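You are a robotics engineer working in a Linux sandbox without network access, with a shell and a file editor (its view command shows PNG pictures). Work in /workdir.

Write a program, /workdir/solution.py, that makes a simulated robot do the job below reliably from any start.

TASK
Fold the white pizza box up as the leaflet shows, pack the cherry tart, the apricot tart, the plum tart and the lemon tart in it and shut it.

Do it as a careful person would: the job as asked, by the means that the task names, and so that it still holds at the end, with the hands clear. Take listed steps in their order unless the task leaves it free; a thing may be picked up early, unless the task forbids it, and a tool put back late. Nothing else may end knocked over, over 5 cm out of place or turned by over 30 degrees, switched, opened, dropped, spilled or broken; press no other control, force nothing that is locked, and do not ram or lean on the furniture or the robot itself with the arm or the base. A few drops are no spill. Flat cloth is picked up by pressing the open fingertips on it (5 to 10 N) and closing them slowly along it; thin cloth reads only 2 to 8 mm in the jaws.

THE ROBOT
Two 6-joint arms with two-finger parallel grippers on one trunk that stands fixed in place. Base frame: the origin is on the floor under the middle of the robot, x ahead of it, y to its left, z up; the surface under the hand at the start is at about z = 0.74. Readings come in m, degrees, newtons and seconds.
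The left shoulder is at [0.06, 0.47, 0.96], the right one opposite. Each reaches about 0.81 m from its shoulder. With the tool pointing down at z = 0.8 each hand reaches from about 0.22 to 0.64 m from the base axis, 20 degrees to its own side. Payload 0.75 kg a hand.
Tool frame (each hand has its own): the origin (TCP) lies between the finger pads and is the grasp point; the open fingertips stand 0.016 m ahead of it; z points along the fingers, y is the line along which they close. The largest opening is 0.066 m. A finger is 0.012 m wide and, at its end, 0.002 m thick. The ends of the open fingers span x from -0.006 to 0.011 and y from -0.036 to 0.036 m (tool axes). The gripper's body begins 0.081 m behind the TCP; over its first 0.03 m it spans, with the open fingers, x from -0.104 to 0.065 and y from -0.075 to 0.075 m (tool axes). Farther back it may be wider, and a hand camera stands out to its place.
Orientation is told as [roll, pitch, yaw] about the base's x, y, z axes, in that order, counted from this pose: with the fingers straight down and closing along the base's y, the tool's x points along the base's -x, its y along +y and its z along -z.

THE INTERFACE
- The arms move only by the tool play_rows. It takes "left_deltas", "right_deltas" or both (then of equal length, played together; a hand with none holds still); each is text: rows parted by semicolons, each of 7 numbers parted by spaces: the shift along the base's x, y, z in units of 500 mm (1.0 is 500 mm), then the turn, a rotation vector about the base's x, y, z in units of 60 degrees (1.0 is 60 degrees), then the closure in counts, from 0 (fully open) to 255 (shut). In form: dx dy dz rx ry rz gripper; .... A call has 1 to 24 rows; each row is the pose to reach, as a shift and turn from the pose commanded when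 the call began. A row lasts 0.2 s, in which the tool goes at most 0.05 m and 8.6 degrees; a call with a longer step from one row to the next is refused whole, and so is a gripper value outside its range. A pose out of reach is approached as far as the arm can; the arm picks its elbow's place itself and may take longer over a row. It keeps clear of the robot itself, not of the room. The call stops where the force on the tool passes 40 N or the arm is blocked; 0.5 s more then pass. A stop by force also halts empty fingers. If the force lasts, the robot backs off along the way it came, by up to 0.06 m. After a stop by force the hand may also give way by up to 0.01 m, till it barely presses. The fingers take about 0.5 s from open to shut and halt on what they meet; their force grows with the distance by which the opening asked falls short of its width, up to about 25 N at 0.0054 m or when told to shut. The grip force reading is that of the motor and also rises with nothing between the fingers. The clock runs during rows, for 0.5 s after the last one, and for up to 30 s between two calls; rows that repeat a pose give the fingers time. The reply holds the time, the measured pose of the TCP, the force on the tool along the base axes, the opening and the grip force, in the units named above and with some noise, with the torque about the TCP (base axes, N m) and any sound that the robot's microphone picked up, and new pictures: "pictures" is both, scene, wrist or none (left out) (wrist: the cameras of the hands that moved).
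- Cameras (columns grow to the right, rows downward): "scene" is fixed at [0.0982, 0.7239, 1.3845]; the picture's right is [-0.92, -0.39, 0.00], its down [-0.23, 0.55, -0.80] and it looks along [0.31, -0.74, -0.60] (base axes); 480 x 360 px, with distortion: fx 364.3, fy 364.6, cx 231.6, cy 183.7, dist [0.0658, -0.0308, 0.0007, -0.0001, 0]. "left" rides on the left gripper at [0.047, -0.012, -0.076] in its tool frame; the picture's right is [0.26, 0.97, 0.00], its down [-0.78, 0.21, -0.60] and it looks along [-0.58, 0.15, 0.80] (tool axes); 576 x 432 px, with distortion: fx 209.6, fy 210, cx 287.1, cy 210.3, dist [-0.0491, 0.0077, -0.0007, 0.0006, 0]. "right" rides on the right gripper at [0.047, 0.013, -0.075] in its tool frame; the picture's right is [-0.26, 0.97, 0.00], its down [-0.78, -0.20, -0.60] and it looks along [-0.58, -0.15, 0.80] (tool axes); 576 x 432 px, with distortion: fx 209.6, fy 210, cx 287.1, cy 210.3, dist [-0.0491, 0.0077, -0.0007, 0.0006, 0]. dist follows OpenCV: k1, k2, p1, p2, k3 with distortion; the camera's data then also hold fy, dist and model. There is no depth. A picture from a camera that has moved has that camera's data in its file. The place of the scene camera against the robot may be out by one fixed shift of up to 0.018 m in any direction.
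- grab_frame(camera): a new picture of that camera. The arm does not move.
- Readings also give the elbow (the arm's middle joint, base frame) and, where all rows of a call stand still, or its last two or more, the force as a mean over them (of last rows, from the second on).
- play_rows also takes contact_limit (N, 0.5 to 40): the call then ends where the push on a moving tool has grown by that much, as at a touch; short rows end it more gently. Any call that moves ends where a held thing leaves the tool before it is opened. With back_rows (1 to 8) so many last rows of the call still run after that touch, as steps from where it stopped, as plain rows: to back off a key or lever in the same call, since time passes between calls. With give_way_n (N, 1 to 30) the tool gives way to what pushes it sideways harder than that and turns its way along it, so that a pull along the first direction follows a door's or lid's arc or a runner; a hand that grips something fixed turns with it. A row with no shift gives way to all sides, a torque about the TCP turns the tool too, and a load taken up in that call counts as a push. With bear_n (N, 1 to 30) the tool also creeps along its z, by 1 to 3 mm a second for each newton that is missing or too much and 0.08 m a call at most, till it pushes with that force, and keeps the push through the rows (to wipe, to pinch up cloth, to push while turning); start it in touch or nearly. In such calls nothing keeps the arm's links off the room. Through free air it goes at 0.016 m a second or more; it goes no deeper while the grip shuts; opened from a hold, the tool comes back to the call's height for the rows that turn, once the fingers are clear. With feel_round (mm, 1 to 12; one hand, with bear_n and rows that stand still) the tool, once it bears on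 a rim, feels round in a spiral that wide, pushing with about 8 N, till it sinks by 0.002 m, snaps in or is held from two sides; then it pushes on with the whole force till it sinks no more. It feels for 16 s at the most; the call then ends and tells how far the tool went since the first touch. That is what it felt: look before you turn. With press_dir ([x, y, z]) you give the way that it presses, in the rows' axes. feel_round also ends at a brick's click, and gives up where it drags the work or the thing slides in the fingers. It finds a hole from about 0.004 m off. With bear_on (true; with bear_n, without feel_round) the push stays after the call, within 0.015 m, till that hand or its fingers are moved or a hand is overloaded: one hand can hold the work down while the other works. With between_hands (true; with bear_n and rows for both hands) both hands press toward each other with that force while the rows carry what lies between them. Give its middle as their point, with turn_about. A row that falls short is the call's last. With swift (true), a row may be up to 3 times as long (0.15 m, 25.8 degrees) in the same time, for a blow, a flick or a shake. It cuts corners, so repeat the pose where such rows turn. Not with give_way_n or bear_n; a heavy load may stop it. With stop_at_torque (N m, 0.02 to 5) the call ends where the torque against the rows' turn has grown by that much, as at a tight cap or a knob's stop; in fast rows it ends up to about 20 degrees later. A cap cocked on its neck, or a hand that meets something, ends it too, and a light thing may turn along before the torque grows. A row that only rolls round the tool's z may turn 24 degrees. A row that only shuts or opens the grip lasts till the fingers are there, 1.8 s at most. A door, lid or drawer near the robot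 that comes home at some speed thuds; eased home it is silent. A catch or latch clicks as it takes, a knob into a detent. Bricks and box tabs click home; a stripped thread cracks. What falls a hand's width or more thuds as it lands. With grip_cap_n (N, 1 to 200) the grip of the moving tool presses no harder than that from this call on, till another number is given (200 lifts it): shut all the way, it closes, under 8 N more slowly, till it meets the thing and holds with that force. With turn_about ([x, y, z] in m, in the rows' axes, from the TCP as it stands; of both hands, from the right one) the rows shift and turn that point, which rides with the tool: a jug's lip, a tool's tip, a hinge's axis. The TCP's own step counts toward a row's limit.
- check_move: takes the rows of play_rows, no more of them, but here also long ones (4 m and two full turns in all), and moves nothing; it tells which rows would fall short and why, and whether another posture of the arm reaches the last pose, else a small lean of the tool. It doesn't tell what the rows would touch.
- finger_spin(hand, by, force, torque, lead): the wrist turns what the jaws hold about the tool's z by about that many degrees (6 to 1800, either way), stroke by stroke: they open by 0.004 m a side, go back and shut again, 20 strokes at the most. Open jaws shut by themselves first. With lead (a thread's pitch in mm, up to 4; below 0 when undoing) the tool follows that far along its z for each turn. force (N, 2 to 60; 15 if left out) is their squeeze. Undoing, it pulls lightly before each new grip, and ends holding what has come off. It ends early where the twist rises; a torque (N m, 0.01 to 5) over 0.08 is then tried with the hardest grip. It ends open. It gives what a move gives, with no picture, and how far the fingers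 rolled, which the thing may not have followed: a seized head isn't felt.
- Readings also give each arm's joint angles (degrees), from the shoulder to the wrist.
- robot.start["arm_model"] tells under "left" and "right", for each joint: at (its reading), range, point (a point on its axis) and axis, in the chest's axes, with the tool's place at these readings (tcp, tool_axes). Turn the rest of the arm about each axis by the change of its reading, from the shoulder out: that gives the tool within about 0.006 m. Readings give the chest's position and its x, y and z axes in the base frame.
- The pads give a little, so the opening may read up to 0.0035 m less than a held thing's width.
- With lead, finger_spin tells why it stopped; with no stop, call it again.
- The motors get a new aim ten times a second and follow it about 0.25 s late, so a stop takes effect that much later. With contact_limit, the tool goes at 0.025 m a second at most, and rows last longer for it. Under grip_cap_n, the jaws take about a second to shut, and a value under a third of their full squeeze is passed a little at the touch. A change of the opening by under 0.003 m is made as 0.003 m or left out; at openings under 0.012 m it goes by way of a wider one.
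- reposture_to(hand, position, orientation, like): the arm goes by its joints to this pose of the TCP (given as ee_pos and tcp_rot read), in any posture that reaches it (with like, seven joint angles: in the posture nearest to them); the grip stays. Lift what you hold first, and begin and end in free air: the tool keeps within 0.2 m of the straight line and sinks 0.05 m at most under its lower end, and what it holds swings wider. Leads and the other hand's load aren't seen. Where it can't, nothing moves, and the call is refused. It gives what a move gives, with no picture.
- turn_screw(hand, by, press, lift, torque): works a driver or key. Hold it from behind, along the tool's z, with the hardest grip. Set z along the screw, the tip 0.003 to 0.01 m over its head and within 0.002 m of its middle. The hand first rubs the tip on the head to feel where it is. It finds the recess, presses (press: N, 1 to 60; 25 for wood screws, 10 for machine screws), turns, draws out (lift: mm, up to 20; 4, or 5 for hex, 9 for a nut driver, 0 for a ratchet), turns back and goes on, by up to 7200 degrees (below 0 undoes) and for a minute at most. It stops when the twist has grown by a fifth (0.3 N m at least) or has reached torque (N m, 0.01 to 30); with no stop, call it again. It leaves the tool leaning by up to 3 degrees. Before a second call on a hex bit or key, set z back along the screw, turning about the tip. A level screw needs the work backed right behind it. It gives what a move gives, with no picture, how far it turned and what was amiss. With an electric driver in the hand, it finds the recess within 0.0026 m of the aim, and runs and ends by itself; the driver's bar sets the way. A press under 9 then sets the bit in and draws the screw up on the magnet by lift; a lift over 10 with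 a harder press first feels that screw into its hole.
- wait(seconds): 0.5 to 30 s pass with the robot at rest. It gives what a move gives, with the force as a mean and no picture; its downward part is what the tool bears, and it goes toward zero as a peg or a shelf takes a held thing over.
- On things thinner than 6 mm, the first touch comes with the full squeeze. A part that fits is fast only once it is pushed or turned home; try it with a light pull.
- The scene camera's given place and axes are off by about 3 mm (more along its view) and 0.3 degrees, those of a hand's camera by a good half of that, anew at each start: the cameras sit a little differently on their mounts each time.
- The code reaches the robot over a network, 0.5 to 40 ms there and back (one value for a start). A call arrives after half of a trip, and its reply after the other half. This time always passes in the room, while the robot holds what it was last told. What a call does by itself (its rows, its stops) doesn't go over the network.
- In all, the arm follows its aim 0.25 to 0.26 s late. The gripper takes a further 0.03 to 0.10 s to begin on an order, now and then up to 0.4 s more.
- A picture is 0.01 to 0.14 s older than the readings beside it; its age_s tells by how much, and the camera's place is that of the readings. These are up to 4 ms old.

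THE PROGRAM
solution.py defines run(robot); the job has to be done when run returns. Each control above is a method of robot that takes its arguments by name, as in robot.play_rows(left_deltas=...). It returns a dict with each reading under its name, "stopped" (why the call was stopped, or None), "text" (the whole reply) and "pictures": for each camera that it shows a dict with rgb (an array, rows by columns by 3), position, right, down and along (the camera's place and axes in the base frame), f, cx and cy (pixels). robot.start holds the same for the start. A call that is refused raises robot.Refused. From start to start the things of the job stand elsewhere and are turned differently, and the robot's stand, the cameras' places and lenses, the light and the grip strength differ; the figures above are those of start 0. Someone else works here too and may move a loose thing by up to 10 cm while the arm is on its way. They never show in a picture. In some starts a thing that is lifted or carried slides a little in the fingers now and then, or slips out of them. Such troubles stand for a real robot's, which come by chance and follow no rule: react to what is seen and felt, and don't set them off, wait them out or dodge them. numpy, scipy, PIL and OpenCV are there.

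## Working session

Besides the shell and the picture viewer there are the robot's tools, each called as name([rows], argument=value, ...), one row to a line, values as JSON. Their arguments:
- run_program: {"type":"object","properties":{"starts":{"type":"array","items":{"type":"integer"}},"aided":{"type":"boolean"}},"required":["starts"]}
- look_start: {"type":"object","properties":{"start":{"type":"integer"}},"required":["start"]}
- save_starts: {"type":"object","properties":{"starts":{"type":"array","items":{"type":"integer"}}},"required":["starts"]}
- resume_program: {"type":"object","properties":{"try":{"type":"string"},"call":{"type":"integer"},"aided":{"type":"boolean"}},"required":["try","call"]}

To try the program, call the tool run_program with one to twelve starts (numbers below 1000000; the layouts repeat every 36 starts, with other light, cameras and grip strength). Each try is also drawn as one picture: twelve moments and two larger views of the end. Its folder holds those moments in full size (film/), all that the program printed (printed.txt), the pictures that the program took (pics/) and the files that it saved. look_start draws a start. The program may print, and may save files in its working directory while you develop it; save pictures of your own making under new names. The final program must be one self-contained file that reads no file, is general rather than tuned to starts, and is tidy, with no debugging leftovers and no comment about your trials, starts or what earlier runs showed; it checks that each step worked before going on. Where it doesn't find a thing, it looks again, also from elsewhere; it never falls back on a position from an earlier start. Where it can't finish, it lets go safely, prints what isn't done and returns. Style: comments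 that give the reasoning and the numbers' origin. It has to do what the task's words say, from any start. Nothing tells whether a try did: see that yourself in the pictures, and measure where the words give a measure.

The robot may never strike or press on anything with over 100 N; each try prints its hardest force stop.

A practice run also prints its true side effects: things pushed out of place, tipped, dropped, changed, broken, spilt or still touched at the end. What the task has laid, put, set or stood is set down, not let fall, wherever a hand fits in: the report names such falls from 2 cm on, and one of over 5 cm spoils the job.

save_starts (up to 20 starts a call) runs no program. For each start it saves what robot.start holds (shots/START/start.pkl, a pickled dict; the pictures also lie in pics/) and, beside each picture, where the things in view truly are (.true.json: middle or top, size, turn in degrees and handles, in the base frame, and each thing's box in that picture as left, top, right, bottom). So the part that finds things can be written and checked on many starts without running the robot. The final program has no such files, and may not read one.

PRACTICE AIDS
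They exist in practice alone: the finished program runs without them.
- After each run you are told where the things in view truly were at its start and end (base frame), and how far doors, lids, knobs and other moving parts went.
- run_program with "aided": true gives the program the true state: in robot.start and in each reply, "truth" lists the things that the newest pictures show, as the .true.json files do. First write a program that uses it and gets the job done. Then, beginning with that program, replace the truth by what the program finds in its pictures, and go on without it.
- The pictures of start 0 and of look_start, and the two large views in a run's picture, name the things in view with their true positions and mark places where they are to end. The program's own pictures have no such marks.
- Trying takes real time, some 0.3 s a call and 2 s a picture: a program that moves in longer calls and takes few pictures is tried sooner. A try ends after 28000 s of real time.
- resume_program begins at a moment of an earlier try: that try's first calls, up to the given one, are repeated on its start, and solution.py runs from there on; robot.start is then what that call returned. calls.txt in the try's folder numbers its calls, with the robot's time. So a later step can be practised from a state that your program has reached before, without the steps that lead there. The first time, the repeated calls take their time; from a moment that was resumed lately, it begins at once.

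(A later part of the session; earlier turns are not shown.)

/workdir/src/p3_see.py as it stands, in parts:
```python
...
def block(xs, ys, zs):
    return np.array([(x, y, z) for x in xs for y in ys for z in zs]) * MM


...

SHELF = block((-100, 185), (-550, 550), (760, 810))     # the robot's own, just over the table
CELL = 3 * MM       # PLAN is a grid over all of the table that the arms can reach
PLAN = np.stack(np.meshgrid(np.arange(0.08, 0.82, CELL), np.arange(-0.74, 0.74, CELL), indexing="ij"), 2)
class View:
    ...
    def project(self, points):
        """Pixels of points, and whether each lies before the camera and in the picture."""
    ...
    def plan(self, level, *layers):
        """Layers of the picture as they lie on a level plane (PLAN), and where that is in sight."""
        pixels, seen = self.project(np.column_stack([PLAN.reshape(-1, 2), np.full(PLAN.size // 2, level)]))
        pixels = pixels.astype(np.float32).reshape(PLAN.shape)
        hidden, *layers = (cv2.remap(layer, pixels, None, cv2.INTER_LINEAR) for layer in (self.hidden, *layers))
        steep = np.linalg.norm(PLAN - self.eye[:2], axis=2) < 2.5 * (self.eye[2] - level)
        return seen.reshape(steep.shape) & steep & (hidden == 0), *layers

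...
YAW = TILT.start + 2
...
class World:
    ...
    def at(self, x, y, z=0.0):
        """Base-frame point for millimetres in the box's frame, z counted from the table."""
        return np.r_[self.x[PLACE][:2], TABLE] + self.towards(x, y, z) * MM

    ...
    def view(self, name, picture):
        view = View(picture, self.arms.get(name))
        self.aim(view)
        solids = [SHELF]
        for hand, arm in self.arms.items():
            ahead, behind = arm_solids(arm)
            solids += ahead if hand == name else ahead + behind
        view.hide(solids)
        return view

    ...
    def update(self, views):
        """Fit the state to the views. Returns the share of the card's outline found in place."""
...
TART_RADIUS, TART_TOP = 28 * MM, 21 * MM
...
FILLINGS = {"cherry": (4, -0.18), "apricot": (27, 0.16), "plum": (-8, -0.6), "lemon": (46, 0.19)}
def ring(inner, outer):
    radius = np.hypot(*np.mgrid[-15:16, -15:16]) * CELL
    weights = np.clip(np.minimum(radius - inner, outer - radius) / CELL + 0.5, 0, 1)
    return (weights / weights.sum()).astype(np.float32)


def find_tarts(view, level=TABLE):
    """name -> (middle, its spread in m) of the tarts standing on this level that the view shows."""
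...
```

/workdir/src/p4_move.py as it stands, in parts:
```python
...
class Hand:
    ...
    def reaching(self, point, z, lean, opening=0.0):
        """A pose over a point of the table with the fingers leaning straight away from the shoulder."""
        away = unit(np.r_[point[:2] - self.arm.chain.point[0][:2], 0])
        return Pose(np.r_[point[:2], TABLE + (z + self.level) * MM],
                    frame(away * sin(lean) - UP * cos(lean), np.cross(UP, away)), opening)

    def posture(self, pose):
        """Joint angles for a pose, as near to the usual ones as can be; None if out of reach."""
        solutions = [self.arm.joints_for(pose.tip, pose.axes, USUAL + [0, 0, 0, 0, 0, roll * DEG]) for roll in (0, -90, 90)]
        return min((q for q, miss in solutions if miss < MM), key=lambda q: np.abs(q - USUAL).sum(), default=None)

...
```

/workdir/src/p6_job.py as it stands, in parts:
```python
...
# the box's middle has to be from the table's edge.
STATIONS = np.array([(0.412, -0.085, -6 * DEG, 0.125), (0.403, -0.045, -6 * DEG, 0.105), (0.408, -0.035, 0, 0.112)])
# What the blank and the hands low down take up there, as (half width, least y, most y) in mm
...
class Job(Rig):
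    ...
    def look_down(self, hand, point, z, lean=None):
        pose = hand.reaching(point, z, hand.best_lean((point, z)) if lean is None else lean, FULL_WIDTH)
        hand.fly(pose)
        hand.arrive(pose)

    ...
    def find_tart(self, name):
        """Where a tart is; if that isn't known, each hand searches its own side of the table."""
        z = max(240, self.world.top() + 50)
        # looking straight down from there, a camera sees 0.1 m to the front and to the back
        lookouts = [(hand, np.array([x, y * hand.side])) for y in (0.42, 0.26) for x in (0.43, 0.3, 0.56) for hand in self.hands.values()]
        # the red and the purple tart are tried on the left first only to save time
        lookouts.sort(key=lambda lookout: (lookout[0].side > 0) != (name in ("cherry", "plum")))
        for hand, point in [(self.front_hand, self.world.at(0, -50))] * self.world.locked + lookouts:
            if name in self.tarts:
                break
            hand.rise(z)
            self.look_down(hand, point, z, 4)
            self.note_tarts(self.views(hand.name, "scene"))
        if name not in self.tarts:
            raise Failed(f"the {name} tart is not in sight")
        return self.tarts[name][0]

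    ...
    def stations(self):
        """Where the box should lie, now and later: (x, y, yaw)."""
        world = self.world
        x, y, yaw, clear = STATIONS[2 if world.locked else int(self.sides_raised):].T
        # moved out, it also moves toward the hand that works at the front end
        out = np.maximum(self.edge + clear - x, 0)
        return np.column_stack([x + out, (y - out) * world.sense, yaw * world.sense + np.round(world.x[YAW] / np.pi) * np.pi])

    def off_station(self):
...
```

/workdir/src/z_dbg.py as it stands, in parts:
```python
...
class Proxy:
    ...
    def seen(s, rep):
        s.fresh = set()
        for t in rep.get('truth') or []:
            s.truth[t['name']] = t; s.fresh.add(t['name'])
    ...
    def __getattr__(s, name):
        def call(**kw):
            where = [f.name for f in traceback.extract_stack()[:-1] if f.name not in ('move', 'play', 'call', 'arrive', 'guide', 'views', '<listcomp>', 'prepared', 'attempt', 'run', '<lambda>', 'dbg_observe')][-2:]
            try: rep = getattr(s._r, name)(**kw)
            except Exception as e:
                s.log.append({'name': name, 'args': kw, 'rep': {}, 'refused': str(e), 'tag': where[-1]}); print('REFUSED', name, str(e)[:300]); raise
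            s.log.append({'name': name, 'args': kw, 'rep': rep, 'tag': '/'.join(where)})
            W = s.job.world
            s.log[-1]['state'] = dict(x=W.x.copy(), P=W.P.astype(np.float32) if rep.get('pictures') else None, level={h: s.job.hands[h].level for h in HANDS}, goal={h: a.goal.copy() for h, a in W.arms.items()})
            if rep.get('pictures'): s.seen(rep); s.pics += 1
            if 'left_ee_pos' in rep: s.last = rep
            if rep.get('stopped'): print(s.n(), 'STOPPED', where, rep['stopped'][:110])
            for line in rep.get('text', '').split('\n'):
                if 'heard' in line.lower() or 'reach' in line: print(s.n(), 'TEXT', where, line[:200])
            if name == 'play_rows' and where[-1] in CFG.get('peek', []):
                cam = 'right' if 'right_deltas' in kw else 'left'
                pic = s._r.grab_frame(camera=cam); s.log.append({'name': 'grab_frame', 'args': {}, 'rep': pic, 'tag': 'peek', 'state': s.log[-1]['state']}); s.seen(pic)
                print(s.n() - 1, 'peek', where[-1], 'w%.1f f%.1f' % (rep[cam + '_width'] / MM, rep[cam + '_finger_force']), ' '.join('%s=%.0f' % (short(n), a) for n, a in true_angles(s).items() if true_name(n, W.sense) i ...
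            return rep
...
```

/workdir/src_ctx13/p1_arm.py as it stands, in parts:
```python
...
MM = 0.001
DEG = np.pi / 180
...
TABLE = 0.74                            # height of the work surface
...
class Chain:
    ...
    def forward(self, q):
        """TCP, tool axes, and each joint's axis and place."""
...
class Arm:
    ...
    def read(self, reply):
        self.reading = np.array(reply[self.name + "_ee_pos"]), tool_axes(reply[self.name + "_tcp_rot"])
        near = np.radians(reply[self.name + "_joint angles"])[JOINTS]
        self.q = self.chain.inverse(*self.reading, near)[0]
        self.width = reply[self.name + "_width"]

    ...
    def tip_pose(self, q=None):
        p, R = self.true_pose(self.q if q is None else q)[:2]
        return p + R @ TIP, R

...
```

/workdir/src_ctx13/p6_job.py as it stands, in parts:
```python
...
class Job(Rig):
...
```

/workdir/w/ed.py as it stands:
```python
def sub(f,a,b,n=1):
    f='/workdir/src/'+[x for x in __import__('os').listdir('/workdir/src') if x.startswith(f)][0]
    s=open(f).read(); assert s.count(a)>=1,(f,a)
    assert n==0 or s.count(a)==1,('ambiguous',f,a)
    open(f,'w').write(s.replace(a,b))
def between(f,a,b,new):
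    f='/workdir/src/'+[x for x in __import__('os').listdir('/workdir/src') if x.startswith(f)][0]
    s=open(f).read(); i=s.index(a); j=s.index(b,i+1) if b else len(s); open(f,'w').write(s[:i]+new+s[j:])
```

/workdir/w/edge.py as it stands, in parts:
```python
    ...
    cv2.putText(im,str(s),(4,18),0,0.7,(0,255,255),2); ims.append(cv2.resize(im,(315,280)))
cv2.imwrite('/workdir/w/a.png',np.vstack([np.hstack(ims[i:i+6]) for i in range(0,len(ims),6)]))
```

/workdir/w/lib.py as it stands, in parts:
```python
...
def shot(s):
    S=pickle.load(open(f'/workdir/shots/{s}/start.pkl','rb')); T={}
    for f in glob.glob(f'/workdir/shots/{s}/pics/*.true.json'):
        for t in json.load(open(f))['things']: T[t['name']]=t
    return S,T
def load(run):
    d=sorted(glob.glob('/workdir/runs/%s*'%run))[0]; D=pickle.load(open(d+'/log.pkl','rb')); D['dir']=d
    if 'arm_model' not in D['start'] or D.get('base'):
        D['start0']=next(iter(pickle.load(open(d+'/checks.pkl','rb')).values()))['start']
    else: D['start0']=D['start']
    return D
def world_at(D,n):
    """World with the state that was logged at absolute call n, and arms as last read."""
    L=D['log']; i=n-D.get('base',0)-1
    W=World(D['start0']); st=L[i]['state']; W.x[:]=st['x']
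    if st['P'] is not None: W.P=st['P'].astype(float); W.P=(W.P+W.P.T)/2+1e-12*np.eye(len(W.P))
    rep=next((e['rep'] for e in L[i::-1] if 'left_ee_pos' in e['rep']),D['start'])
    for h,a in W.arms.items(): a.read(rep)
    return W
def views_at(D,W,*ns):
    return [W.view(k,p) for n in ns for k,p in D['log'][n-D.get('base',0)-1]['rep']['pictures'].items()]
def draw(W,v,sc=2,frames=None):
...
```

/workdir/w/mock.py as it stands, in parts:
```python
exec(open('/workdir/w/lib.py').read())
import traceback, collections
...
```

```bash
cd /workdir && cat > w/e3.py <<'EOF'
exec(open('w/ed.py').read())
sub('p6','(0.412, -0.085, -6 * DEG, 0.125), (0.403, -0.045, -6 * DEG, 0.105)','(0.412, -0.115, -6 * DEG, 0.125), (0.403, -0.04, -6 * DEG, 0.105)')
sub('p6','''        # moved out, it also moves toward the hand that works at the front end
        out = np.maximum(self.edge + clear - x, 0)
        return np.column_stack([x + out, (y - out) * world.sense, yaw * world.sense + np.round(world.x[YAW] / np.pi) * np.pi])
''','''        return np.column_stack([np.maximum(x, self.edge + clear), y * world.sense,
                                yaw * world.sense + np.round(world.x[YAW] / np.pi) * np.pi])
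''')
EOF
python3 w/e3.py; python3 w/mock.py 60 1 11 2>&1 | grep -v "(7, '[mbclp]\|put" | cut -c1-220
cat > w/cover.py <<'EOF'
exec(open('/workdir/w/lib.py').read())
S,T=shot(0); J=Job(type('R',(),dict(start=S))); W=J.world; h=J.hands['left']; pic0=S['pictures']['left']; v0=W.view('left',pic0); mount=v0.mount
def cover(pose):
    q=h.posture(pose)
    if q is None: return None,None
    a=h.arm; a.q=q; a.reading=a.chain.forward(q)[:2]; p,R=a.reading; A=R@mount[1]
    pic=dict(pic0,position=p+R@mount[0],right=A[:,0],down=A[:,1],along=A[:,2]); W.arms['right'].q=J.hands['right'].posture(J.hands['right'].reaching(np.array([.43,-.43]),260,0))
    v=W.view('left',pic); seen=v.plan(TABLE+TART_TOP)[0]
    kernels = ring(21 * MM, TART_RADIUS), ring(TART_RADIUS + MM, 36 * MM), ring(6 * MM, 15 * MM)
    sh=[np.maximum(cv2.filter2D(seen.astype(np.float32),-1,k),1e-3) for k in kernels]
    sl=(((PLAN-v.eye[:2])**2).sum(2)+(v.eye[2]-TABLE)**2)/(v.eye[2]-TABLE)
    return (np.minimum.reduce(sh)>.6)&(MM+.02*sl/sh[0]**2<15*MM),np.degrees(q)
ims=[]
L=eval(sys.argv[1]); tot=0
for x,y,lean in L:
    c,q=cover(h.reaching(np.array([x,y]),240,lean,66)); print(x,y,lean,q)
    if c is None: continue
    tot=tot+c.astype(int); ims.append(c*255)
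ims.append(np.minimum(tot*90,255))
out=[]
for im in ims:
    im=np.repeat(im.astype(np.uint8)[...,None],3,2)[:,200:].copy()
    P=lambda x,y:(int((y+.74)/CELL)-200,int((x-.08)/CELL))
    cv2.rectangle(im,P(.215,0),P(.70,.56),(0,0,255),1); out.append(im)
while len(out)%4: out.append(out[0]*0)
cv2.imwrite('/workdir/w/a.png',np.vstack([np.hstack(out[i:i+4]) for i in range(0,len(out),4)]))
EOF
python3 w/cover.py "[(x,y,4) for y in (.42,.26) for x in (.43,.3,.56)]+[(.33,.42,-30),(.33,.2,-30),(.36,.3,-20),(.36,.42,-15),(.3,.1,-25)]"
```

```text
START 1 [0.45 0.03] -12.0 {'cherry': array([0.53, 0.47]), 'apricot': array([ 0.43, -0.37]), 'plum': array([0.66, 0.48]), 'lemon': array([ 0.67, -0.17])}
calls 494 t 969.8000000000013 pics [131]
   (2, 'pick', 'r') [ 45.  17. 351.]
   (3, 'set_to', 'r') [ 57.  64. 618.]
   (3, 'measure', 'r') [ 59.  60. 619.]
   (3, 'seat', 'r') [ 58.  63. 644.]
   (3, 'bite', 'r') [ 58.  30. 631.]
   (3, 'overbend', 'r') [ 56.  44. 643.]
   (4, 'overbend', 'r') [ 60.  38. 615.]
   (5, 'fold_ears', 'l') [ 60.  45. 225.]
   (5, 'swing_ear', 'l') [ 49.  28. 174.]
   (7, 'roll_over', 'r') [ 82.  32. 151.]
   (7, 'unhold', 'l') [ 69.  52. 155.]
   (11, 'swing_ear', 'l') [ 61.  27. 169.]
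   (15, 'pack', 'l') [ 47.  44. 417.]
START 11 [ 0.33 -0.04] 29.0 {'cherry': array([0.23, 0.4 ]), 'apricot': array([ 0.43, -0.35]), 'plum': array([0.39, 0.3 ]), 'lemon': array([ 0.34, -0.36])}
calls 515 t 1004.5000000000015 pics [135]
   (2, 'centre', 'l') [ 59.  12. 314.]
   (5, 'swing_ear', 'l') [ 53.  27. 173.]
   (7, 'roll_over', 'r') [ 84.  31. 151.]
   (7, 'unhold', 'l') [ 71.  51. 155.]
   (11, 'swing_ear', 'l') [ 64.  26. 169.]
   (13, 'pack', 'l') [ 56.  58. 468.]
0.43 0.42 4 [  7.69   1.88 100.09  -0.    74.08  -0.03]
0.3 0.42 4 [ 11.76 -22.22 124.66  -0.    73.61  -0.03]
0.56 0.42 4 [ 5.71 27.66 62.8   0.   85.59 -0.04]
0.43 0.26 4 [29.57 11.57 87.31  0.   77.17 -0.03]
0.3 0.26 4 [ 41.18  -8.12 111.57  -0.    72.6   -0.03]
0.56 0.26 4 [22.78 38.79 43.7   0.   93.55 -0.04]
0.33 0.42 -30 [ 10.48   7.6   98.83   0.   103.62  -0.03]
0.33 0.2 -30 [ 45.    28.44  67.45   0.   114.16  -0.03]
0.36 0.3 -20 [29.53 13.56 87.27  0.   99.21 -0.03]
0.36 0.42 -15 [  9.45   2.51 100.94   0.    91.6   -0.03]
0.3 0.1 -25 [ 57.03  39.57  46.53   0.   118.95  -0.03]
```

View /workdir/w/a.png

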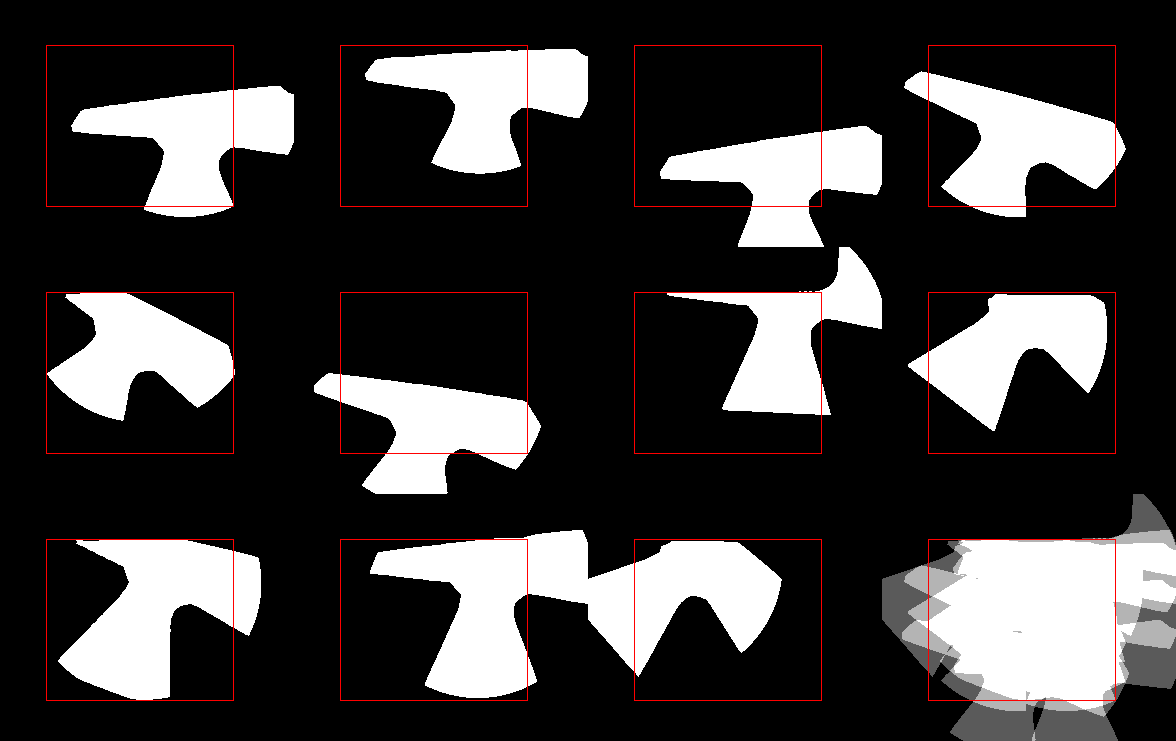

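```bash
cd /workdir && cat > w/e4.py <<'EOF'
exec(open('w/ed.py').read())
sub('p3','''SHELF = block((-100, 185), (-550, 550), (760, 810))     # the robot's own, just over the table
''','''# The robot's own shelf, just over the table; in short lengths, since a long one bends in the lens
SHELF = [block((50, 185), (y, y + 110), (760, 810)) for y in range(-550, 550, 110)]
''')
sub('p3','solids = [SHELF]','solids = list(SHELF)')
between('p6','''        # looking straight down from there''','''        # the red and the purple''','''        # (x, y, lean): together these views cover the table from the robot's shelf to the end of its reach
        lookouts = [(hand, np.array([x, y * hand.side]), lean) for hand in self.hands.values() for x, y, lean in (
            (0.43, 0.42, 4), (0.36, 0.42, -15), (0.43, 0.26, 4), (0.36, 0.3, -20), (0.56, 0.42, 4), (0.56, 0.26, 4), (0.3, 0.26, 4))]
''')
sub('p6','''        for hand, point in [(self.front_hand, self.world.at(0, -50))] * self.world.locked + lookouts:''','''        for hand, point, lean in [(self.front_hand, self.world.at(0, -50), 4)] * self.world.locked + lookouts:''')
sub('p6','self.look_down(hand, point, z, 4)','self.look_down(hand, point, z, lean)')
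EOF
python3 w/e4.py; python3 w/cover.py "[(0.43, 0.42, 4), (0.36, 0.42, -15), (0.43, 0.26, 4), (0.36, 0.3, -20), (0.56, 0.42, 4), (0.56, 0.26, 4), (0.3, 0.26, 4)]" >/dev/null; cat w/t3.py | head -30; (time python3 w/t3.py 0) 2>&1 | cut -c1-170 | tail -42
```

```text
exec(open('/workdir/w/lib.py').read())
class R:
    Refused=Exception
    def __init__(s,S): s.start=S
    def __getattr__(s,n): raise SystemError('moved')
_fit=World.fit; Q=[]
def f(self,v): q=_fit(self,v); Q.append(q); return q
World.fit=f
for s in sorted(int(x.split('/')[-1]) for x in glob.glob('/workdir/shots/*') if x.split('/')[-1].isdigit())[int(sys.argv[1])::2]:
    S,T=shot(s); J=Job(R(S)); Q.clear()
    try: J.find_blank(); ok='ok'
    except SystemError: ok='MOVED'
    W=J.world; b=T['white pizza box']
    print(s,ok,np.round(Q,2),np.round((W.x[PLACE][:2]-b['centre'][:2])/MM),round((W.x[YAW]/DEG-b['yaw']+180)%360-180,1),
      {n[:2]:int(np.linalg.norm(p-T[n+' tart']['centre'][:2])/MM) if n+' tart' in T else '?' for n,(p,_) in J.tarts.items()},flush=True)
0 ok [1.   0.52] [1. 1.] 0.3 {'pl': 1, 'ch': 1, 'ap': 1}
2 ok [1.   0.45] [-1. -7.] -0.4 {'pl': 7, 'ch': 5, 'le': 7, 'ap': 6}
4 ok [0.99 0.36] [ 2. -8.] -0.4 {'ch': 7, 'pl': 6}
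6 ok [0.99 0.5 ] [-1. -3.] -0.4 {'le': 3, 'pl': 3, 'ch': 2}
8 ok [1.   0.44] [2. 6.] 0.1 {'pl': 9, 'ch': 8}
10 ok [1.   0.43] [-2. -1.] 0.2 {'pl': 2, 'ch': 1, 'ap': 3}
12 ok [1.   0.52] [-5.  3.] -0.0 {'le': 6, 'ap': 6, 'ch': 5}
14 ok [1.   0.43] [ 1. -3.] 0.3 {'le': 4, 'ap': 5}
16 ok [1.   0.46] [ 1. -3.] 0.1 {'ch': 1, 'pl': 0, 'le': 3, 'ap': 2}
18 ok [1.   0.46] [-5. -3.] -0.1 {'le': 7, 'ap': 7, 'pl': 10}
20 ok [1.   0.55] [-6. -0.] -0.3 {'le': 7, 'pl': 6, 'ch': 6}
22 ok [1.   0.45] [-5. -1.] 0.1 {'ch': 9, 'ap': 5, 'le': 6, 'pl': 4}
24 ok [0.99 0.49] [ 0. -3.] -0.1 {'ap': 4, 'le': 5}
26 ok [1.   0.38] [-3. -2.] -0.0 {'pl': 2, 'ch': 2, 'ap': 2}
28 ok [1.   0.41] [ 2. -3.] -0.5 {'ap': 5, 'le': 6}
30 ok [1.   0.49] [-6. -3.] 0.1 {'ap': 7, 'le': 7, 'ch': 7}
32 ok [1.   0.53] [-3. -3.] -0.1 {'le': 6, 'ap': 7}
34 ok [0.99 0.54] [-1. -1.] 0.6 {'le': 2, 'ap': 2, 'pl': 4}

real	0m36.526s
user	0m53.594s
sys	0m3.117s
```

View /workdir/w/a.png

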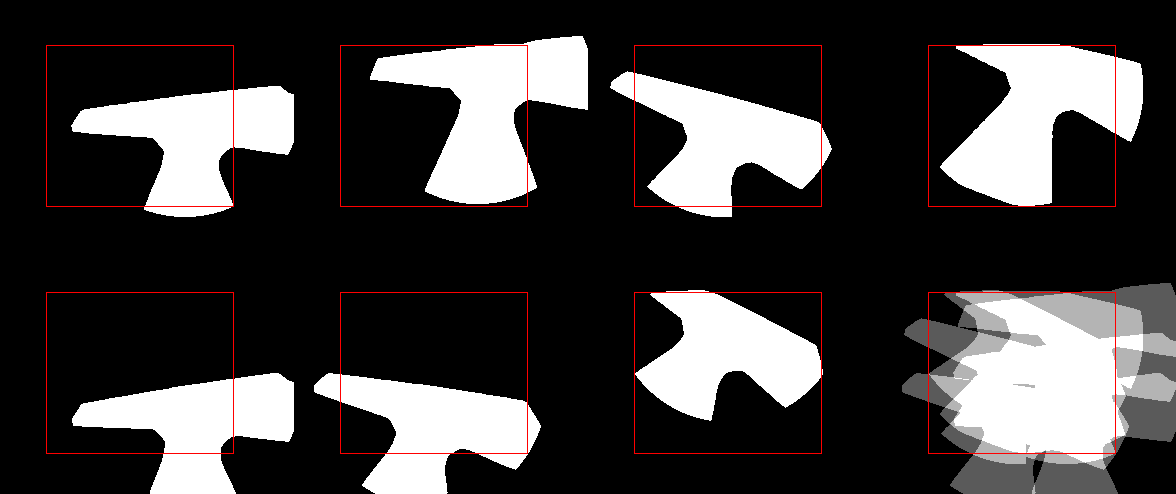

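```bash
cd /workdir && python3 w/t3.py 1 2>&1 | cut -c1-170; cat mk.sh o.sh
```

```text
1 ok [1.   0.44] [ 1. -1.] 0.2 {'pl': 2, 'ch': 1, 'le': 3}
3 ok [1.   0.44] [-4.  2.] 0.6 {'ap': 3, 'le': 3}
5 ok [0.99 0.54] [3. 2.] 0.1 {'ap': 0, 'le': 1, 'pl': 5}
7 ok [0.43 1.  ] [-5.  2.] -0.1 {'ch': 169, 'ap': 1, 'le': 2}
9 ok [1.   0.44] [-3.  1.] 0.3 {'ch': 2, 'le': 5, 'ap': 3}
11 ok [1.   0.52] [-3. -6.] 0.1 {'pl': 6, 'ch': 6, 'le': 6}
13 ok [1.   0.43] [-2. -4.] -0.6 {'le': 4, 'ap': 4, 'ch': 5}
15 ok [1.   0.47] [ 1. -0.] -0.3 {'pl': 2, 'ch': 2, 'ap': 2}
17 ok [0.99 0.4 ] [-0. -4.] -0.1 {'ap': 2, 'le': 4}
19 ok [1.   0.54] [-5. -2.] 0.2 {'pl': 10, 'ap': 5, 'le': 4, 'ch': 9}
21 ok [0.99 0.62] [0. 5.] 0.4 {'ch': 8, 'ap': 4, 'le': 5, 'pl': 1}
23 ok [1.   0.61] [ 1. -1.] -0.7 {'pl': 1, 'ch': 1, 'le': 1, 'ap': 1}
25 ok [0.88 0.5 ] [-1. -2.] 0.0 {'pl': 2, 'ch': 2, 'ap': 5}
27 ok [1.   0.49] [-5. -3.] -0.3 {'ap': 5, 'le': 6, 'pl': 8}
29 ok [0.99 0.54] [-9. -2.] 0.0 {'ap': 6, 'le': 7, 'ch': 12}
31 ok [1.   0.45] [-6. -3.] -0.5 {'le': 12, 'ap': 5, 'pl': 4, 'ch': 6}
33 ok [1.   0.49] [-2. -5.] 0.4 {'pl': 3, 'ch': 9, 'le': 6}
35 ok [1.   0.47] [ 3. -5.] 0.1 {'pl': 4, 'ch': 5, 'ap': 4}
#!/bin/bash
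# [PEEK='"a","b"'] mk.sh until tries [run step]  : development build;  mk.sh final : the program alone
cd /workdir
if [ "$1" = final ]; then cat src/p?_*.py > solution.py; else
echo "{\"until\": ${1:-99}, \"tries\": ${2:-3}, \"resume\": [\"${3:-}\", ${4:-0}], \"peek\": [${PEEK:-}]}" > cfg.json
cat src/p?_*.py src/z_dbg.py > solution.py; fi
python3 -m py_compile solution.py && python3 -m pyflakes solution.py 2>/dev/null | grep -v imported; true
#!/bin/bash
# o.sh [n newest runs] [regex of lines to hide]
cd /workdir; for d in $(ls -d runs/*|tail -${1:-1}); do echo "#### $d"; grep -Ev "${2:-zzzz}" $d/out.txt | grep -v '^ *[~^]*$' | cut -c1-230; done
```

```bash
cd /workdir && python3 - <<'EOF'
exec(open('w/ed.py').read())
sub('p3','block((50, 185), (y, y + 110), (760, 810))','block((50, 178), (y, y + 110), (765, 810))')
EOF
./mk.sh 99 6
```

```text
(no output)
```

run_program(starts=[1,17], aided=true)

```text
start 1: the program ran to its end; ended at 1233 s after 745 calls; force stops 1, the hardest at 40 N; side effects: none; picture: runs/105_start1/film.png
truly, at the start (base frame, m): white pizza box middle [0.447, 0.033, 0.741], turned -12.0 degrees; cherry tart middle [0.525, 0.468, 0.751], turned 136.0 degrees; white pizza box inside top [0.447, 0.035, 0.743], turned -12.0 degrees; apricot tart middle [0.426, -0.368, 0.751], turned -85.0 degrees; plum tart middle [0.664, 0.479, 0.751], turned 150.0 degrees; lemon tart middle [0.674, -0.166, 0.751], turned -100.0 degrees; white pizza box left front ear middle [0.309, -0.062, 0.741], turned to -0.0 degrees (shut 90.0, open 0.0); white pizza box wall top middle [0.416, -0.112, 0.741], turned to -0.0 degrees (shut 90.0, open 0.0); white pizza box front wall middle [0.422, -0.085, 0.741], turned to -0.0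 degrees (shut 90.0, open 0.0); white pizza box inner wall middle [0.411, -0.138, 0.741], turned to 0.0 degrees (shut 90.0, open 0.0); white pizza box left side middle [0.334, 0.057, 0.741], turned to 0.0 degrees (shut 90.0, open 0.0); white pizza box right front ear middle [0.535, -0.111, 0.741], turned to -0.0 degrees (shut 90.0, open 0.0); white pizza box left back ear middle [0.359, 0.175, 0.741], turned to 0.0 degrees (shut 90.0, open 0.0); white pizza box left lid wing middle [0.393, 0.29, 0.741], turned to 0.0 degrees (shut 90.0, open 0.0); white pizza box right side middle [0.56, 0.009, 0.741], turned to 0.0 degrees (shut 90.0, open 0.0); white pizza box back wall middle [0.472, 0.151, 0.741], turned to -0.0 degrees (shut 90.0, open 0.0)
truly, at the end (base frame, m): white pizza box inside top [0.416, -0.034, 0.743], turned -2.0 degrees; white pizza box wall top middle [0.413, -0.129, 0.79], turned to 86.5 degrees (shut 90.0, open 0.0); white pizza box front wall middle [0.413, -0.133, 0.766], turned to 89.4 degrees (shut 90.0, open 0.0); white pizza box inner wall middle [0.413, -0.125, 0.766], turned to 92.7 degrees (shut 90.0, open 0.0); white pizza box back wall middle [0.419, 0.062, 0.766], turned to 87.5 degrees (shut 90.0, open 0.0)
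truly, parts that move: white pizza box left front ear turns from 90 (shut) to 0 (open) degrees: -0 at the start, -8.5 to 146.5 on the way, 89.6 at the end; white pizza box wall top turns from 90 (shut) to 0 (open) degrees: -0 at the start, -0.4 to 106 on the way, 86.5 at the end; white pizza box front wall turns from 90 (shut) to 0 (open) degrees: -0 at the start, -0.2 to 90.5 on the way, 89.4 at the end; white pizza box inner wall turns from 90 (shut) to 0 (open) degrees: 0 at the start, 0 to 108.7 on the way, 92.7 at the end; white pizza box left side turns from 90 (shut) to 0 (open) degrees: 0 at the start, 0 to 141 on the way, 89.5 at the end; white pizza box right front ear turns from 90 (shut) to 0 (open) degrees: -0 at the start, -7.8 to 150.1 on the way, 89.6 at the end; white pizza box left back ear turns from 90 (shut) to 0 (open) degrees: 0 at the start, -8.6 to 165.4 on the way, 89.6 at the end; white pizza box left lid wing turns from 90 (shut) to 0 (open) degrees: 0 at the start, 0 to 159.7 on the way, 88.5 at the end

start 17: the program ran to its end; ended at 312 s after 406 calls; force stops 0; side effects: none; picture: runs/105_start17/film.png
truly, at the start (base frame, m): white pizza box middle [0.372, -0.104, 0.741], turned -12.0 degrees; cherry tart middle [0.541, 0.301, 0.751], turned 111.0 degrees; white pizza box inside top [0.372, -0.103, 0.743], turned -12.0 degrees; apricot tart middle [0.298, -0.385, 0.751], turned 17.0 degrees; plum tart middle [0.218, 0.31, 0.751], turned 177.0 degrees; lemon tart middle [0.55, -0.266, 0.751], turned 175.0 degrees; white pizza box lid middle [0.422, 0.127, 0.741], turned to 0.0 degrees (shut 90.0, open 0.0); white pizza box left lid wing middle [0.319, 0.152, 0.741], turned to 0.0 degrees (shut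 90.0, open 0.0); white pizza box lid flap middle [0.445, 0.235, 0.741], turned to 0.0 degrees (shut 90.0, open 0.0); white pizza box back wall middle [0.397, 0.014, 0.741], turned to -0.0 degrees (shut 90.0, open 0.0); white pizza box right lid wing middle [0.526, 0.107, 0.741], turned to 0.0 degrees (shut 90.0, open 0.0); white pizza box left back ear middle [0.285, 0.037, 0.741], turned to 0.0 degrees (shut 90.0, open 0.0); white pizza box front wall middle [0.346, -0.223, 0.741], turned to -0.0 degrees (shut 90.0, open 0.0); white pizza box right back ear middle [0.51, -0.011, 0.741], turned to 0.0 degrees (shut 90.0, open 0.0); white pizza box wall top middle [0.341, -0.249, 0.741], turned to -0.0 degrees (shut 90.0, open 0.0); white pizza box left side middle [0.259, -0.08, 0.741], turned to 0.0 degrees (shut 90.0, open 0.0)
truly, at the end (base frame, m): white pizza box middle [0.372, -0.104, 0.741], turned -12.0 degrees; cherry tart middle [0.541, 0.301, 0.751], turned 111.0 degrees; white pizza box inside top [0.372, -0.103, 0.743], turned -12.0 degrees; apricot tart middle [0.298, -0.385, 0.751], turned 17.0 degrees; plum tart middle [0.218, 0.31, 0.751], turned 177.0 degrees; lemon tart middle [0.55, -0.266, 0.751], turned 175.0 degrees; white pizza box inner wall middle [0.335, -0.276, 0.741], turned to 0.0 degrees (shut 90.0, open 0.0); white pizza box wall top middle [0.341, -0.249, 0.741], turned to -0.0 degrees (shut 90.0, open 0.0); white pizza box front wall middle [0.346, -0.223, 0.741], turned to -0.0 degrees (shut 90.0, open 0.0); white pizza box left front ear middle [0.233, -0.2, 0.741], turned to -0.0 degrees (shut 90.0, open 0.0); white pizza box left lid wing middle [0.319, 0.152, 0.741], turned to 0.0 degrees (shut 90.0, open 0.0); white pizza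 box lid flap middle [0.445, 0.235, 0.741], turned to 0.0 degrees (shut 90.0, open 0.0); white pizza box right front ear middle [0.459, -0.248, 0.741], turned to -0.0 degrees (shut 90.0, open 0.0); white pizza box lid middle [0.422, 0.127, 0.741], turned to 0.0 degrees (shut 90.0, open 0.0); white pizza box left side middle [0.259, -0.08, 0.741], turned to 0.0 degrees (shut 90.0, open 0.0); white pizza box right side middle [0.485, -0.129, 0.741], turned to 0.0 degrees (shut 90.0, open 0.0)
truly, parts that move: white pizza box lid turns from 90 (shut) to 0 (open) degrees: 0 at the start, 0 to 0 on the way, 0 at the end; white pizza box left lid wing turns from 90 (shut) to 0 (open) degrees: 0 at the start, 0 to 0 on the way, 0 at the end; white pizza box lid flap turns from 90 (shut) to 0 (open) degrees: 0 at the start, 0 to 0 on the way, 0 at the end; white pizza box back wall turns from 90 (shut) to 0 (open) degrees: -0 at the start, -0 to -0 on the way, -0 at the end; white pizza box right lid wing turns from 90 (shut) to 0 (open) degrees: 0 at the start, 0 to 0 on the way, 0 at the end; white pizza box left back ear turns from 90 (shut) to 0 (open) degrees: 0 at the start, 0 to 0 on the way, 0 at the end; white pizza box front wall turns from 90 (shut) to 0 (open) degrees: -0 at the start, -0 to -0 on the way, -0 at the end; white pizza box right back ear turns from 90 (shut) to 0 (open) degrees: 0 at the start, 0 to 0 on the way, 0 at the end
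```

```bash
cd /workdir; ./o.sh 2 'q(0.9|1.0).* play 0.[0-3].$|tips|^0  ' | cut -c1-190 | head -120
```

```text
#### runs/105_start1
== STEP 0 finding the blank call 0 t0 real 0 level 0.0 0.0 
== STEP 1 learning how the arms stand call 0 t0 real 2 level 0.0 0.0 
== STEP 2 placing the blank call 11 t10 real 12 level 0.0 0.0 edge 0.302
== STEP 3 raising the sides call 68 t88 real 81 level 0.0 0.0 
82 STOPPED ['set_to', 'bite'] stopped in row 4 (right hand): the held thing left the tool; the commanded pose is now the measured one
== STEP 4 raising the sides call 143 t227 real 199 level 0.0 1.1 
While raising the sides: the box has slid from its station.
== STEP 5 folding the back ears in call 255 t404 real 343 level 0.0 1.3 
== STEP 6 folding the front ears in call 284 t446 real 380 level 0.0 1.3 
297   swing_ear/observe r q0.89 box 418 -54 -5.8 err 3.0 -2.4 0.2 fe-=76.8~1(76.0) play 0.11
== STEP 7 folding and locking the front wall call 302 t477 real 406 level 0.0 1.3 
327   crease_top/observe r q0.89 box 418 -51 -5.6 err 3.2 -0.1 0.4 play 0.22
356 STOPPED ['fold_front', 'roll_over'] stopped in row 4 (right hand): the held thing left the tool; the commanded pose is now the measured one
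373 TEXT ['fold_front', 'press_home'] heard: click, click
== STEP 8 folding the lid's wings call 375 t604 real 522 level 0.0 1.9 
== STEP 9 folding the lid's wings call 458 t747 real 638 level 0.6 1.9 
520 STOPPED ['set_to', 'fold_over'] stopped in row 5 (left hand): the force on the tool passed its limit at 40 N (the readings are from after the 
While bending the wing-: stopped in row 5 (left hand): the force on the tool passed its limit at 40 N (the readings are from after the stop); the commanded pose is now the measured one.
== STEP 10 folding the lid's flap call 529 t876 real 740 level 0.8 1.9 
== STEP 11 setting the back ears square call 577 t959 real 806 level 0.9 1.9 
== STEP 12 raising the back wall and the lid call 605 t998 real 840 level 0.9 1.9 
== STEP 13 packing the cherry tart call 624 t1037 real 877 level 0.9 1.9 
While packing the cherry tart: the cherry tart has been moved.
== STEP 14 packing the apricot tart call 660 t1091 real 914 level 0.9 1.9 
== STEP 15 packing the plum tart call 676 t1116 real 932 level 0.9 1.9 
== STEP 16 packing the lemon tart call 694 t1149 real 955 level 0.9 1.9 
== STEP 17 shutting the lid call 711 t1178 real 977 level 0.9 1.9 
DONE 741 pics 165 real 1019 {'front': 89, 'top': 86, 'inner': 93, 'back': 88, 'lid': 94, 'flap': 85, 'side-': 90, 'fe-': 90, 'be-': 90, 'wing-': 88, 'side+': 90, 'fe+': 90, 'be+': 90, 'wing+
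#### runs/105_start17
== STEP 0 finding the blank call 0 t0 real 0 level 0.0 0.0 
== STEP 1 learning how the arms stand call 0 t0 real 2 level 0.0 0.0 
== STEP 2 placing the blank call 11 t10 real 12 level 0.0 0.0 edge 0.000
While placing the blank: the plum tart is not in sight.
While placing the blank: the plum tart is not in sight.
While placing the blank: the plum tart is not in sight.
While placing the blank: the plum tart is not in sight.
While placing the blank: the plum tart is not in sight.
While placing the blank: the plum tart is not in sight.
GAVE UP
```

```bash
cd /workdir && cat > w/t_plum.py <<'EOF'
exec(open('/workdir/w/lib.py').read())
D=load('105_start17'); ims=[]
for n,e in enumerate(D['log'][:60],1):
    if e['name']=='grab_frame' and 'left' in e['rep']['pictures'] and n>11:
        W=world_at(D,n); v=views_at(D,W,n)[0]; p,ok=v.project(np.array([[.218,.31,.761]]))
        print(n,np.round(W.arms['left'].tip_pose()[0],2),p,ok,list(find_tarts(v)))
        if ok[0]:
            im=(255*(np.clip(v.rgb,0,255)/255)**0.6).astype(np.uint8)[:,:,::-1].copy(); c,_=cv2.findContours(v.hidden,cv2.RETR_LIST,cv2.CHAIN_APPROX_NONE); cv2.drawContours(im,c,-1,(0,255,0),1); cv2.circle(im,tuple(p[0].astype(int)),3,(0,0,255),1); cv2.putText(im,str(n),(4,18),0,.7,(0,255,255),2); ims.append(im)
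cv2.imwrite('w/a.png',np.hstack(ims[:3]))
EOF
python3 w/t_plum.py
```

```text
15 [0.43 0.42 0.98] [[ 160.23 -311.89]] [False] []
19 [0.36 0.42 0.98] [[194.91  12.09]] [ True] []
23 [0.43 0.26 0.98] [[ 286.38 -294.69]] [False] ['cherry']
27 [0.36 0.3  0.98] [[250.49  43.65]] [ True] ['cherry']
31 [0.56 0.42 0.98] [[   47.25 -1899.51]] [False] ['cherry']
35 [0.56 0.26 0.98] [[  313.38 -1728.56]] [False] ['cherry']
39 [0.3  0.26 0.98] [[299.64 -17.97]] [False] []
```

View /workdir/w/a.png

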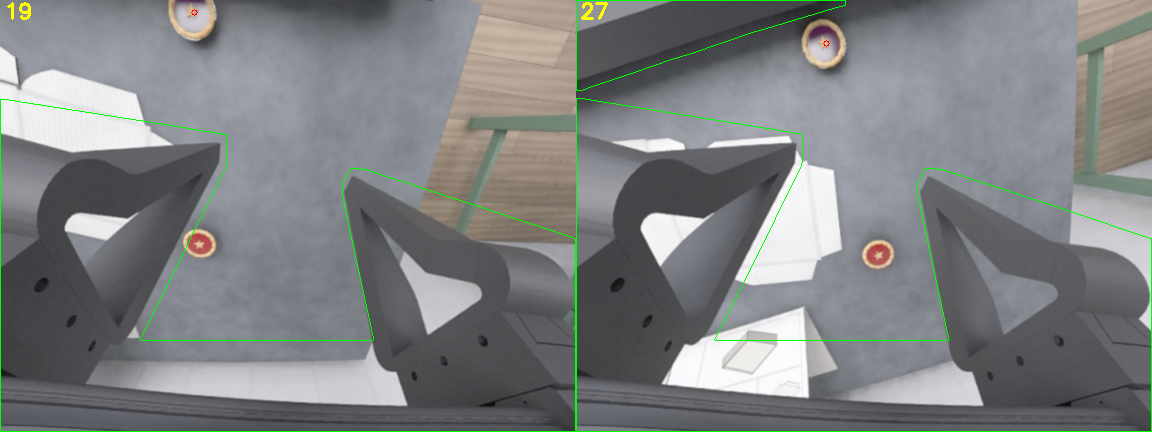

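```bash
cd /workdir && cat > w/t_col.py <<'EOF'
exec(open('/workdir/w/lib.py').read())
def cands(view, level=TABLE):
    seen, warmth, rgb = view.plan(level + TART_TOP, view.warmth, view.rgb)
    if not seen.any(): return []
    crust = np.clip((warmth - np.median(warmth[seen]) - 0.05) / 0.1, 0, 1)
    kernels = ring(21 * MM, TART_RADIUS), ring(TART_RADIUS + MM, 36 * MM), ring(6 * MM, 15 * MM)
    shares = [np.maximum(cv2.filter2D(seen.astype(np.float32), -1, k), 1e-3) for k in kernels]
    mean=lambda layer,k: cv2.filter2D(layer * seen, -1, kernels[k]) / shares[k]
    score = (mean(crust, 0) - mean(crust, 1)) * (np.minimum.reduce(shares) > 0.55)
    peaks = (score > 0.35) & (score == cv2.dilate(score, np.ones((15, 15), np.uint8))); out=[]
    for i, j in np.argwhere(peaks[15:-15, 15:-15]) + 15:
        slanted = np.sum((np.r_[PLAN[i,j], level] - view.eye) ** 2) / (view.eye[2] - level)
        spread = MM + (0.02 if view.arm else 0.006) * slanted / shares[0][i, j] ** 2
        if spread<16*MM: out.append(dict(p=PLAN[i,j],score=score[i,j],spread=spread,rgb=rgb[i-15:i+16,j-15:j+16].copy(),seen=seen[i-15:i+16,j-15:j+16].copy(),table=np.median(rgb[seen],0)))
    return out
R=[]
def add(W,v,T,tag):
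    for c in cands(v):
        d,n=min((np.linalg.norm(c['p']-T[n+' tart']['centre'][:2]) if n+' tart' in T else 9,n) for n in FILLINGS)
        c.update(name=n if d<.035 else None,d=d,tag=tag); R.append(c)
if sys.argv[1]=='shots':
    for s in range(36):
        S,T=shot(s); W=World(S)
        for k,p in S['pictures'].items(): add(W,W.view(k,p),T,'s%d %s'%(s,k))
else:
  for run in sys.argv[2:]:
    D=load(run); T={t['name']:t for t in D['start'].get('truth',[])}
    for n,e in enumerate(D['log'][:(130 if run=='105_start17' else 9999)],1+D.get('base',0)):
        if e['name']=='grab_frame':
            T.update({t['name']:t for t in e['rep'].get('truth') or []}); W=world_at(D,n); add(W,views_at(D,W,n)[0],T,'%s %d'%(run,n))
pickle.dump(R,open('/workdir/w/col_%s.pkl'%sys.argv[1],'wb')); print(len(R))
EOF
nproc; (python3 w/t_col.py shots & python3 w/t_col.py a 101_start7 102_start5 105_start17 104_start25 & python3 w/t_col.py b 103_start10 105_start1 104_start11 ; wait)
```

```text
2
146
170
322
```

```bash
cd /workdir && cat > w/t_col2.py <<'EOF'
exec(open('/workdir/w/lib.py').read())
R=sum((pickle.load(open('/workdir/w/col_%s.pkl'%k,'rb')) for k in ('shots','a','b')),[])
rad=np.hypot(*np.mgrid[-15:16,-15:16])*3
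def old(c):
    m=lambda k:(c['rgb']*(k*c['seen'])[...,None]).sum((0,1))/(k*c['seen']).sum()
    f=m(ring(6*MM,15*MM)); cr=m(ring(21*MM,TART_RADIUS)); r,g,b=f/c['table']
    return np.degrees(np.arctan2(np.sqrt(3)*(g-b),2*r-g-b)),np.log((f[0]+8)/(cr[0]+8))
def new(c):
    px=c['rgb'][c['seen']&(rad>5)&(rad<19)]; f=px[np.argsort(px[:,2])[:max(len(px)//4,1)]].mean(0); cr=np.median(c['rgb'][c['seen']&(rad>21)&(rad<27)],0); r,g,b=f/c['table']
    return np.degrees(np.arctan2(np.sqrt(3)*(g-b),2*r-g-b)),np.log((f[0]+8)/(cr[0]+8)),(max(r,g,b)-min(r,g,b))/max(r,g,b)
G=[c for c in R if c['score']>.5]
for n in FILLINGS:
    A=[c for c in G if c['name']==n]; o=np.array([old(c) for c in A]); w=np.array([new(c) for c in A])
    print(n,len(A)); 
    for nm,v in (('old hue',o[:,0]),('old red',o[:,1]),('new hue',w[:,0]),('new red',w[:,1]),('sat',w[:,2])): print('  ',nm,np.percentile(v,[0,2,10,50,90,98,100]))
cl=lambda h,r,F:min((np.hypot((h-a)/10,(r-b)/.15),n) for n,(a,b) in F.items())[1]
print('old wrong',[(c['tag'],c['name'],cl(*old(c),FILLINGS),round(c['spread']/MM)) for c in G if c['name'] and cl(*old(c),FILLINGS)!=c['name']])
F={n:np.median([new(c)[:2] for c in G if c['name']==n],0) for n in FILLINGS}; print(F)
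print('new wrong',[(c['tag'],c['name'],cl(*new(c)[:2],F),round(c['spread']/MM),np.round(new(c),2)) for c in G if c['name'] and cl(*new(c)[:2],F)!=c['name']])
print('none',[(c['tag'],np.round(c['p'],2),round(float(c['score']),2)) for c in G if not c['name']][:30])
print('weak',sum(1 for c in R if c['score']<=.5 and c['name']),sum(1 for c in R if c['score']<=.5 and not c['name']))
EOF
python3 w/t_col2.py | cut -c1-1800
```

```text
cherry 139
   old hue [-3.77 -0.66  0.59  3.36  7.4  11.42 34.26]
   old red [-0.45 -0.35 -0.3  -0.24 -0.14  0.01  0.09]
   new hue [-2.49 -1.75 -0.87  2.05  5.37  7.89 51.48]
   new red [-0.5  -0.48 -0.45 -0.37 -0.27 -0.15 -0.09]
   sat [0.58 0.62 0.71 0.81 0.88 0.89 0.9 ]
apricot 155
   old hue [21.77 23.77 25.03 27.83 29.83 32.11 34.17]
   old red [-0.05  0.06  0.07  0.12  0.29  0.3   0.33]
   new hue [23.36 24.56 25.53 27.56 29.9  32.37 34.25]
   new red [-0.07 -0.04 -0.    0.06  0.13  0.15  0.28]
   sat [0.69 0.73 0.81 0.88 0.94 0.95 0.97]
plum 153
   old hue [-52.75 -43.47 -24.07 -10.72   4.62  13.25  19.84]
   old red [-0.89 -0.86 -0.81 -0.69 -0.43 -0.15 -0.09]
   new hue [-58.19 -42.54 -28.21  -9.08   2.41   8.13  10.83]
   new red [-1.23 -1.18 -1.07 -0.88 -0.71 -0.46 -0.39]
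   sat [0.27 0.31 0.36 0.47 0.6  0.63 0.68]
lemon 146
   old hue [43.73 44.23 44.64 46.77 50.59 52.95 55.  ]
   old red [-0.    0.03  0.09  0.16  0.29  0.3   0.32]
   new hue [44.44 44.85 45.35 47.42 51.45 53.06 55.71]
   new red [-0.07 -0.05 -0.02  0.08  0.19  0.22  0.24]
   sat [0.62 0.65 0.7  0.81 0.84 0.87 0.89]
old wrong [('s7 scene', 'plum', 'cherry', 14), ('s20 scene', 'plum', 'cherry', 16), ('s34 scene', 'plum', 'cherry', 16), ('101_start7 5', 'cherry', 'apricot', 16), ('101_start7 15', 'plum', 'cherry', 14), ('101_start7 78', 'plum', 'cherry', 14), ('101_start7 90', 'plum', 'cherry', 14), ('101_start7 161', 'plum', 'cherry', 14), ('102_start5 15', 'plum', 'cherry', 12), ('102_start5 66', 'plum', 'cherry', 12), ('102_start5 667', 'plum', 'cherry', 12), ('102_start5 700', 'plum', 'cherry', 12), ('105_start17 27', 'plum', 'cherry', 9), ('105_start17 94', 'plum', 'cherry', 9), ('105_start1 631', 'plum', 'cherry', 11), ('105_start1 646', 'plum', 'cherry', 15), ('105_start1 705', 'cherry', 'apricot', 8), ('105_start1 723', 'cherry', 'plum', 12)]
{'cherry': array([ 2.05, -0.37]), 'apricot': array([27.56,  0.06]), 'plum': array([-9.08, -0.88]), 'lemon': array([47.42,  0.08])}
new wrong [('s7 scene', 'plum', 'cherry', 14, array([ 6.33, -0.45,  0.53])), ('s34 scene', 'plum', 'cherry', 16, array([ 2.45, -0.64,  0.47])), ('101_start7 15', 'plum', 'cherry', 14, array([ 5.  , -0.53,  0.52])), ('101_start7 78', 'plum', 'cherry', 14, array([ 2.95, -0.46,  0.53])), ('101_start7 90', 'plum', 'cherry', 14, array([ 3.18, -0.42,  0.51])), ('101_start7 161', 'plum', 'cherry', 14, array([ 3.19, -0.5 ,  0.51])), ('102_start5 66', 'plum', 'cherry', 12, array([-4.29, -0.62,  0.51])), ('105_start1 631', 'plum', 'cherry', 11, array([ 9.71, -0.6 ,  0.36])), ('105_start1 646', 'plum', 'cherry',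 15, array([ 8.83, -0.39,  0.38])), ('105_start1 705', 'cherry', 'lemon', 8, array([51.48, -0.15,  0.6 ]))]
none [('s8 left', array([0.32, 0.37]), 0.87), ('s13 right', array([ 0.32, -0.37]), 0.86), ('s16 right', array([ 0.28, -0.36]), 0.84), ('s16 right', array([ 0.37, -0.33]), 0.84), ('s17 scene', array([ 0.32, -0.41]), 0.53), ('s17 right', array([ 0.52, -0.23]), 0.83), ('s25 right', array([ 0.36, -0.42]), 0.9), ('s26 left', array([0.27, 0.4 ]), 0.92), ('s35 right', array([ 0.38, -0.31]), 0.83)]
weak 9 27
```

```bash
cd /workdir && cat >> w/t_col2.py <<'EOF'
F={"cherry": (2, -0.37, 0.8), "apricot": (28, 0.06, 0.87), "plum": (-8, -0.85, 0.48), "lemon": (47, 0.08, 0.8)}
for sc in ((10,.2,.1),(12,.25,.1),(12,.3,.1)):
    d=lambda c:{n:np.linalg.norm((np.array(new(c))-f)/sc) for n,f in F.items()}
    print('###',sc,[(c['tag'],c['name'],np.round(new(c),2)) for c in G if c['name'] and min(d(c),key=d(c).get)!=c['name']],np.percentile([d(c)[c['name']] for c in G if c['name']],[50,90,98,99.5,100]))
EOF
python3 w/t_col2.py | grep '###' | cut -c1-900
```

```text
### (10, 0.2, 0.1) [('105_start1 705', 'cherry', array([51.48, -0.15,  0.6 ]))] [0.64 1.74 2.99 4.25 5.45]
### (12, 0.25, 0.1) [('105_start1 687', 'cherry', array([-2.49, -0.43,  0.58])), ('105_start1 705', 'cherry', array([51.48, -0.15,  0.6 ]))] [0.6  1.61 2.52 3.61 4.67]
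### (12, 0.3, 0.1) [('103_start10 631', 'cherry', array([ 0.51, -0.41,  0.6 ])), ('105_start1 687', 'cherry', array([-2.49, -0.43,  0.58])), ('105_start1 705', 'cherry', array([51.48, -0.15,  0.6 ]))] [0.59 1.57 2.37 3.56 4.64]
```

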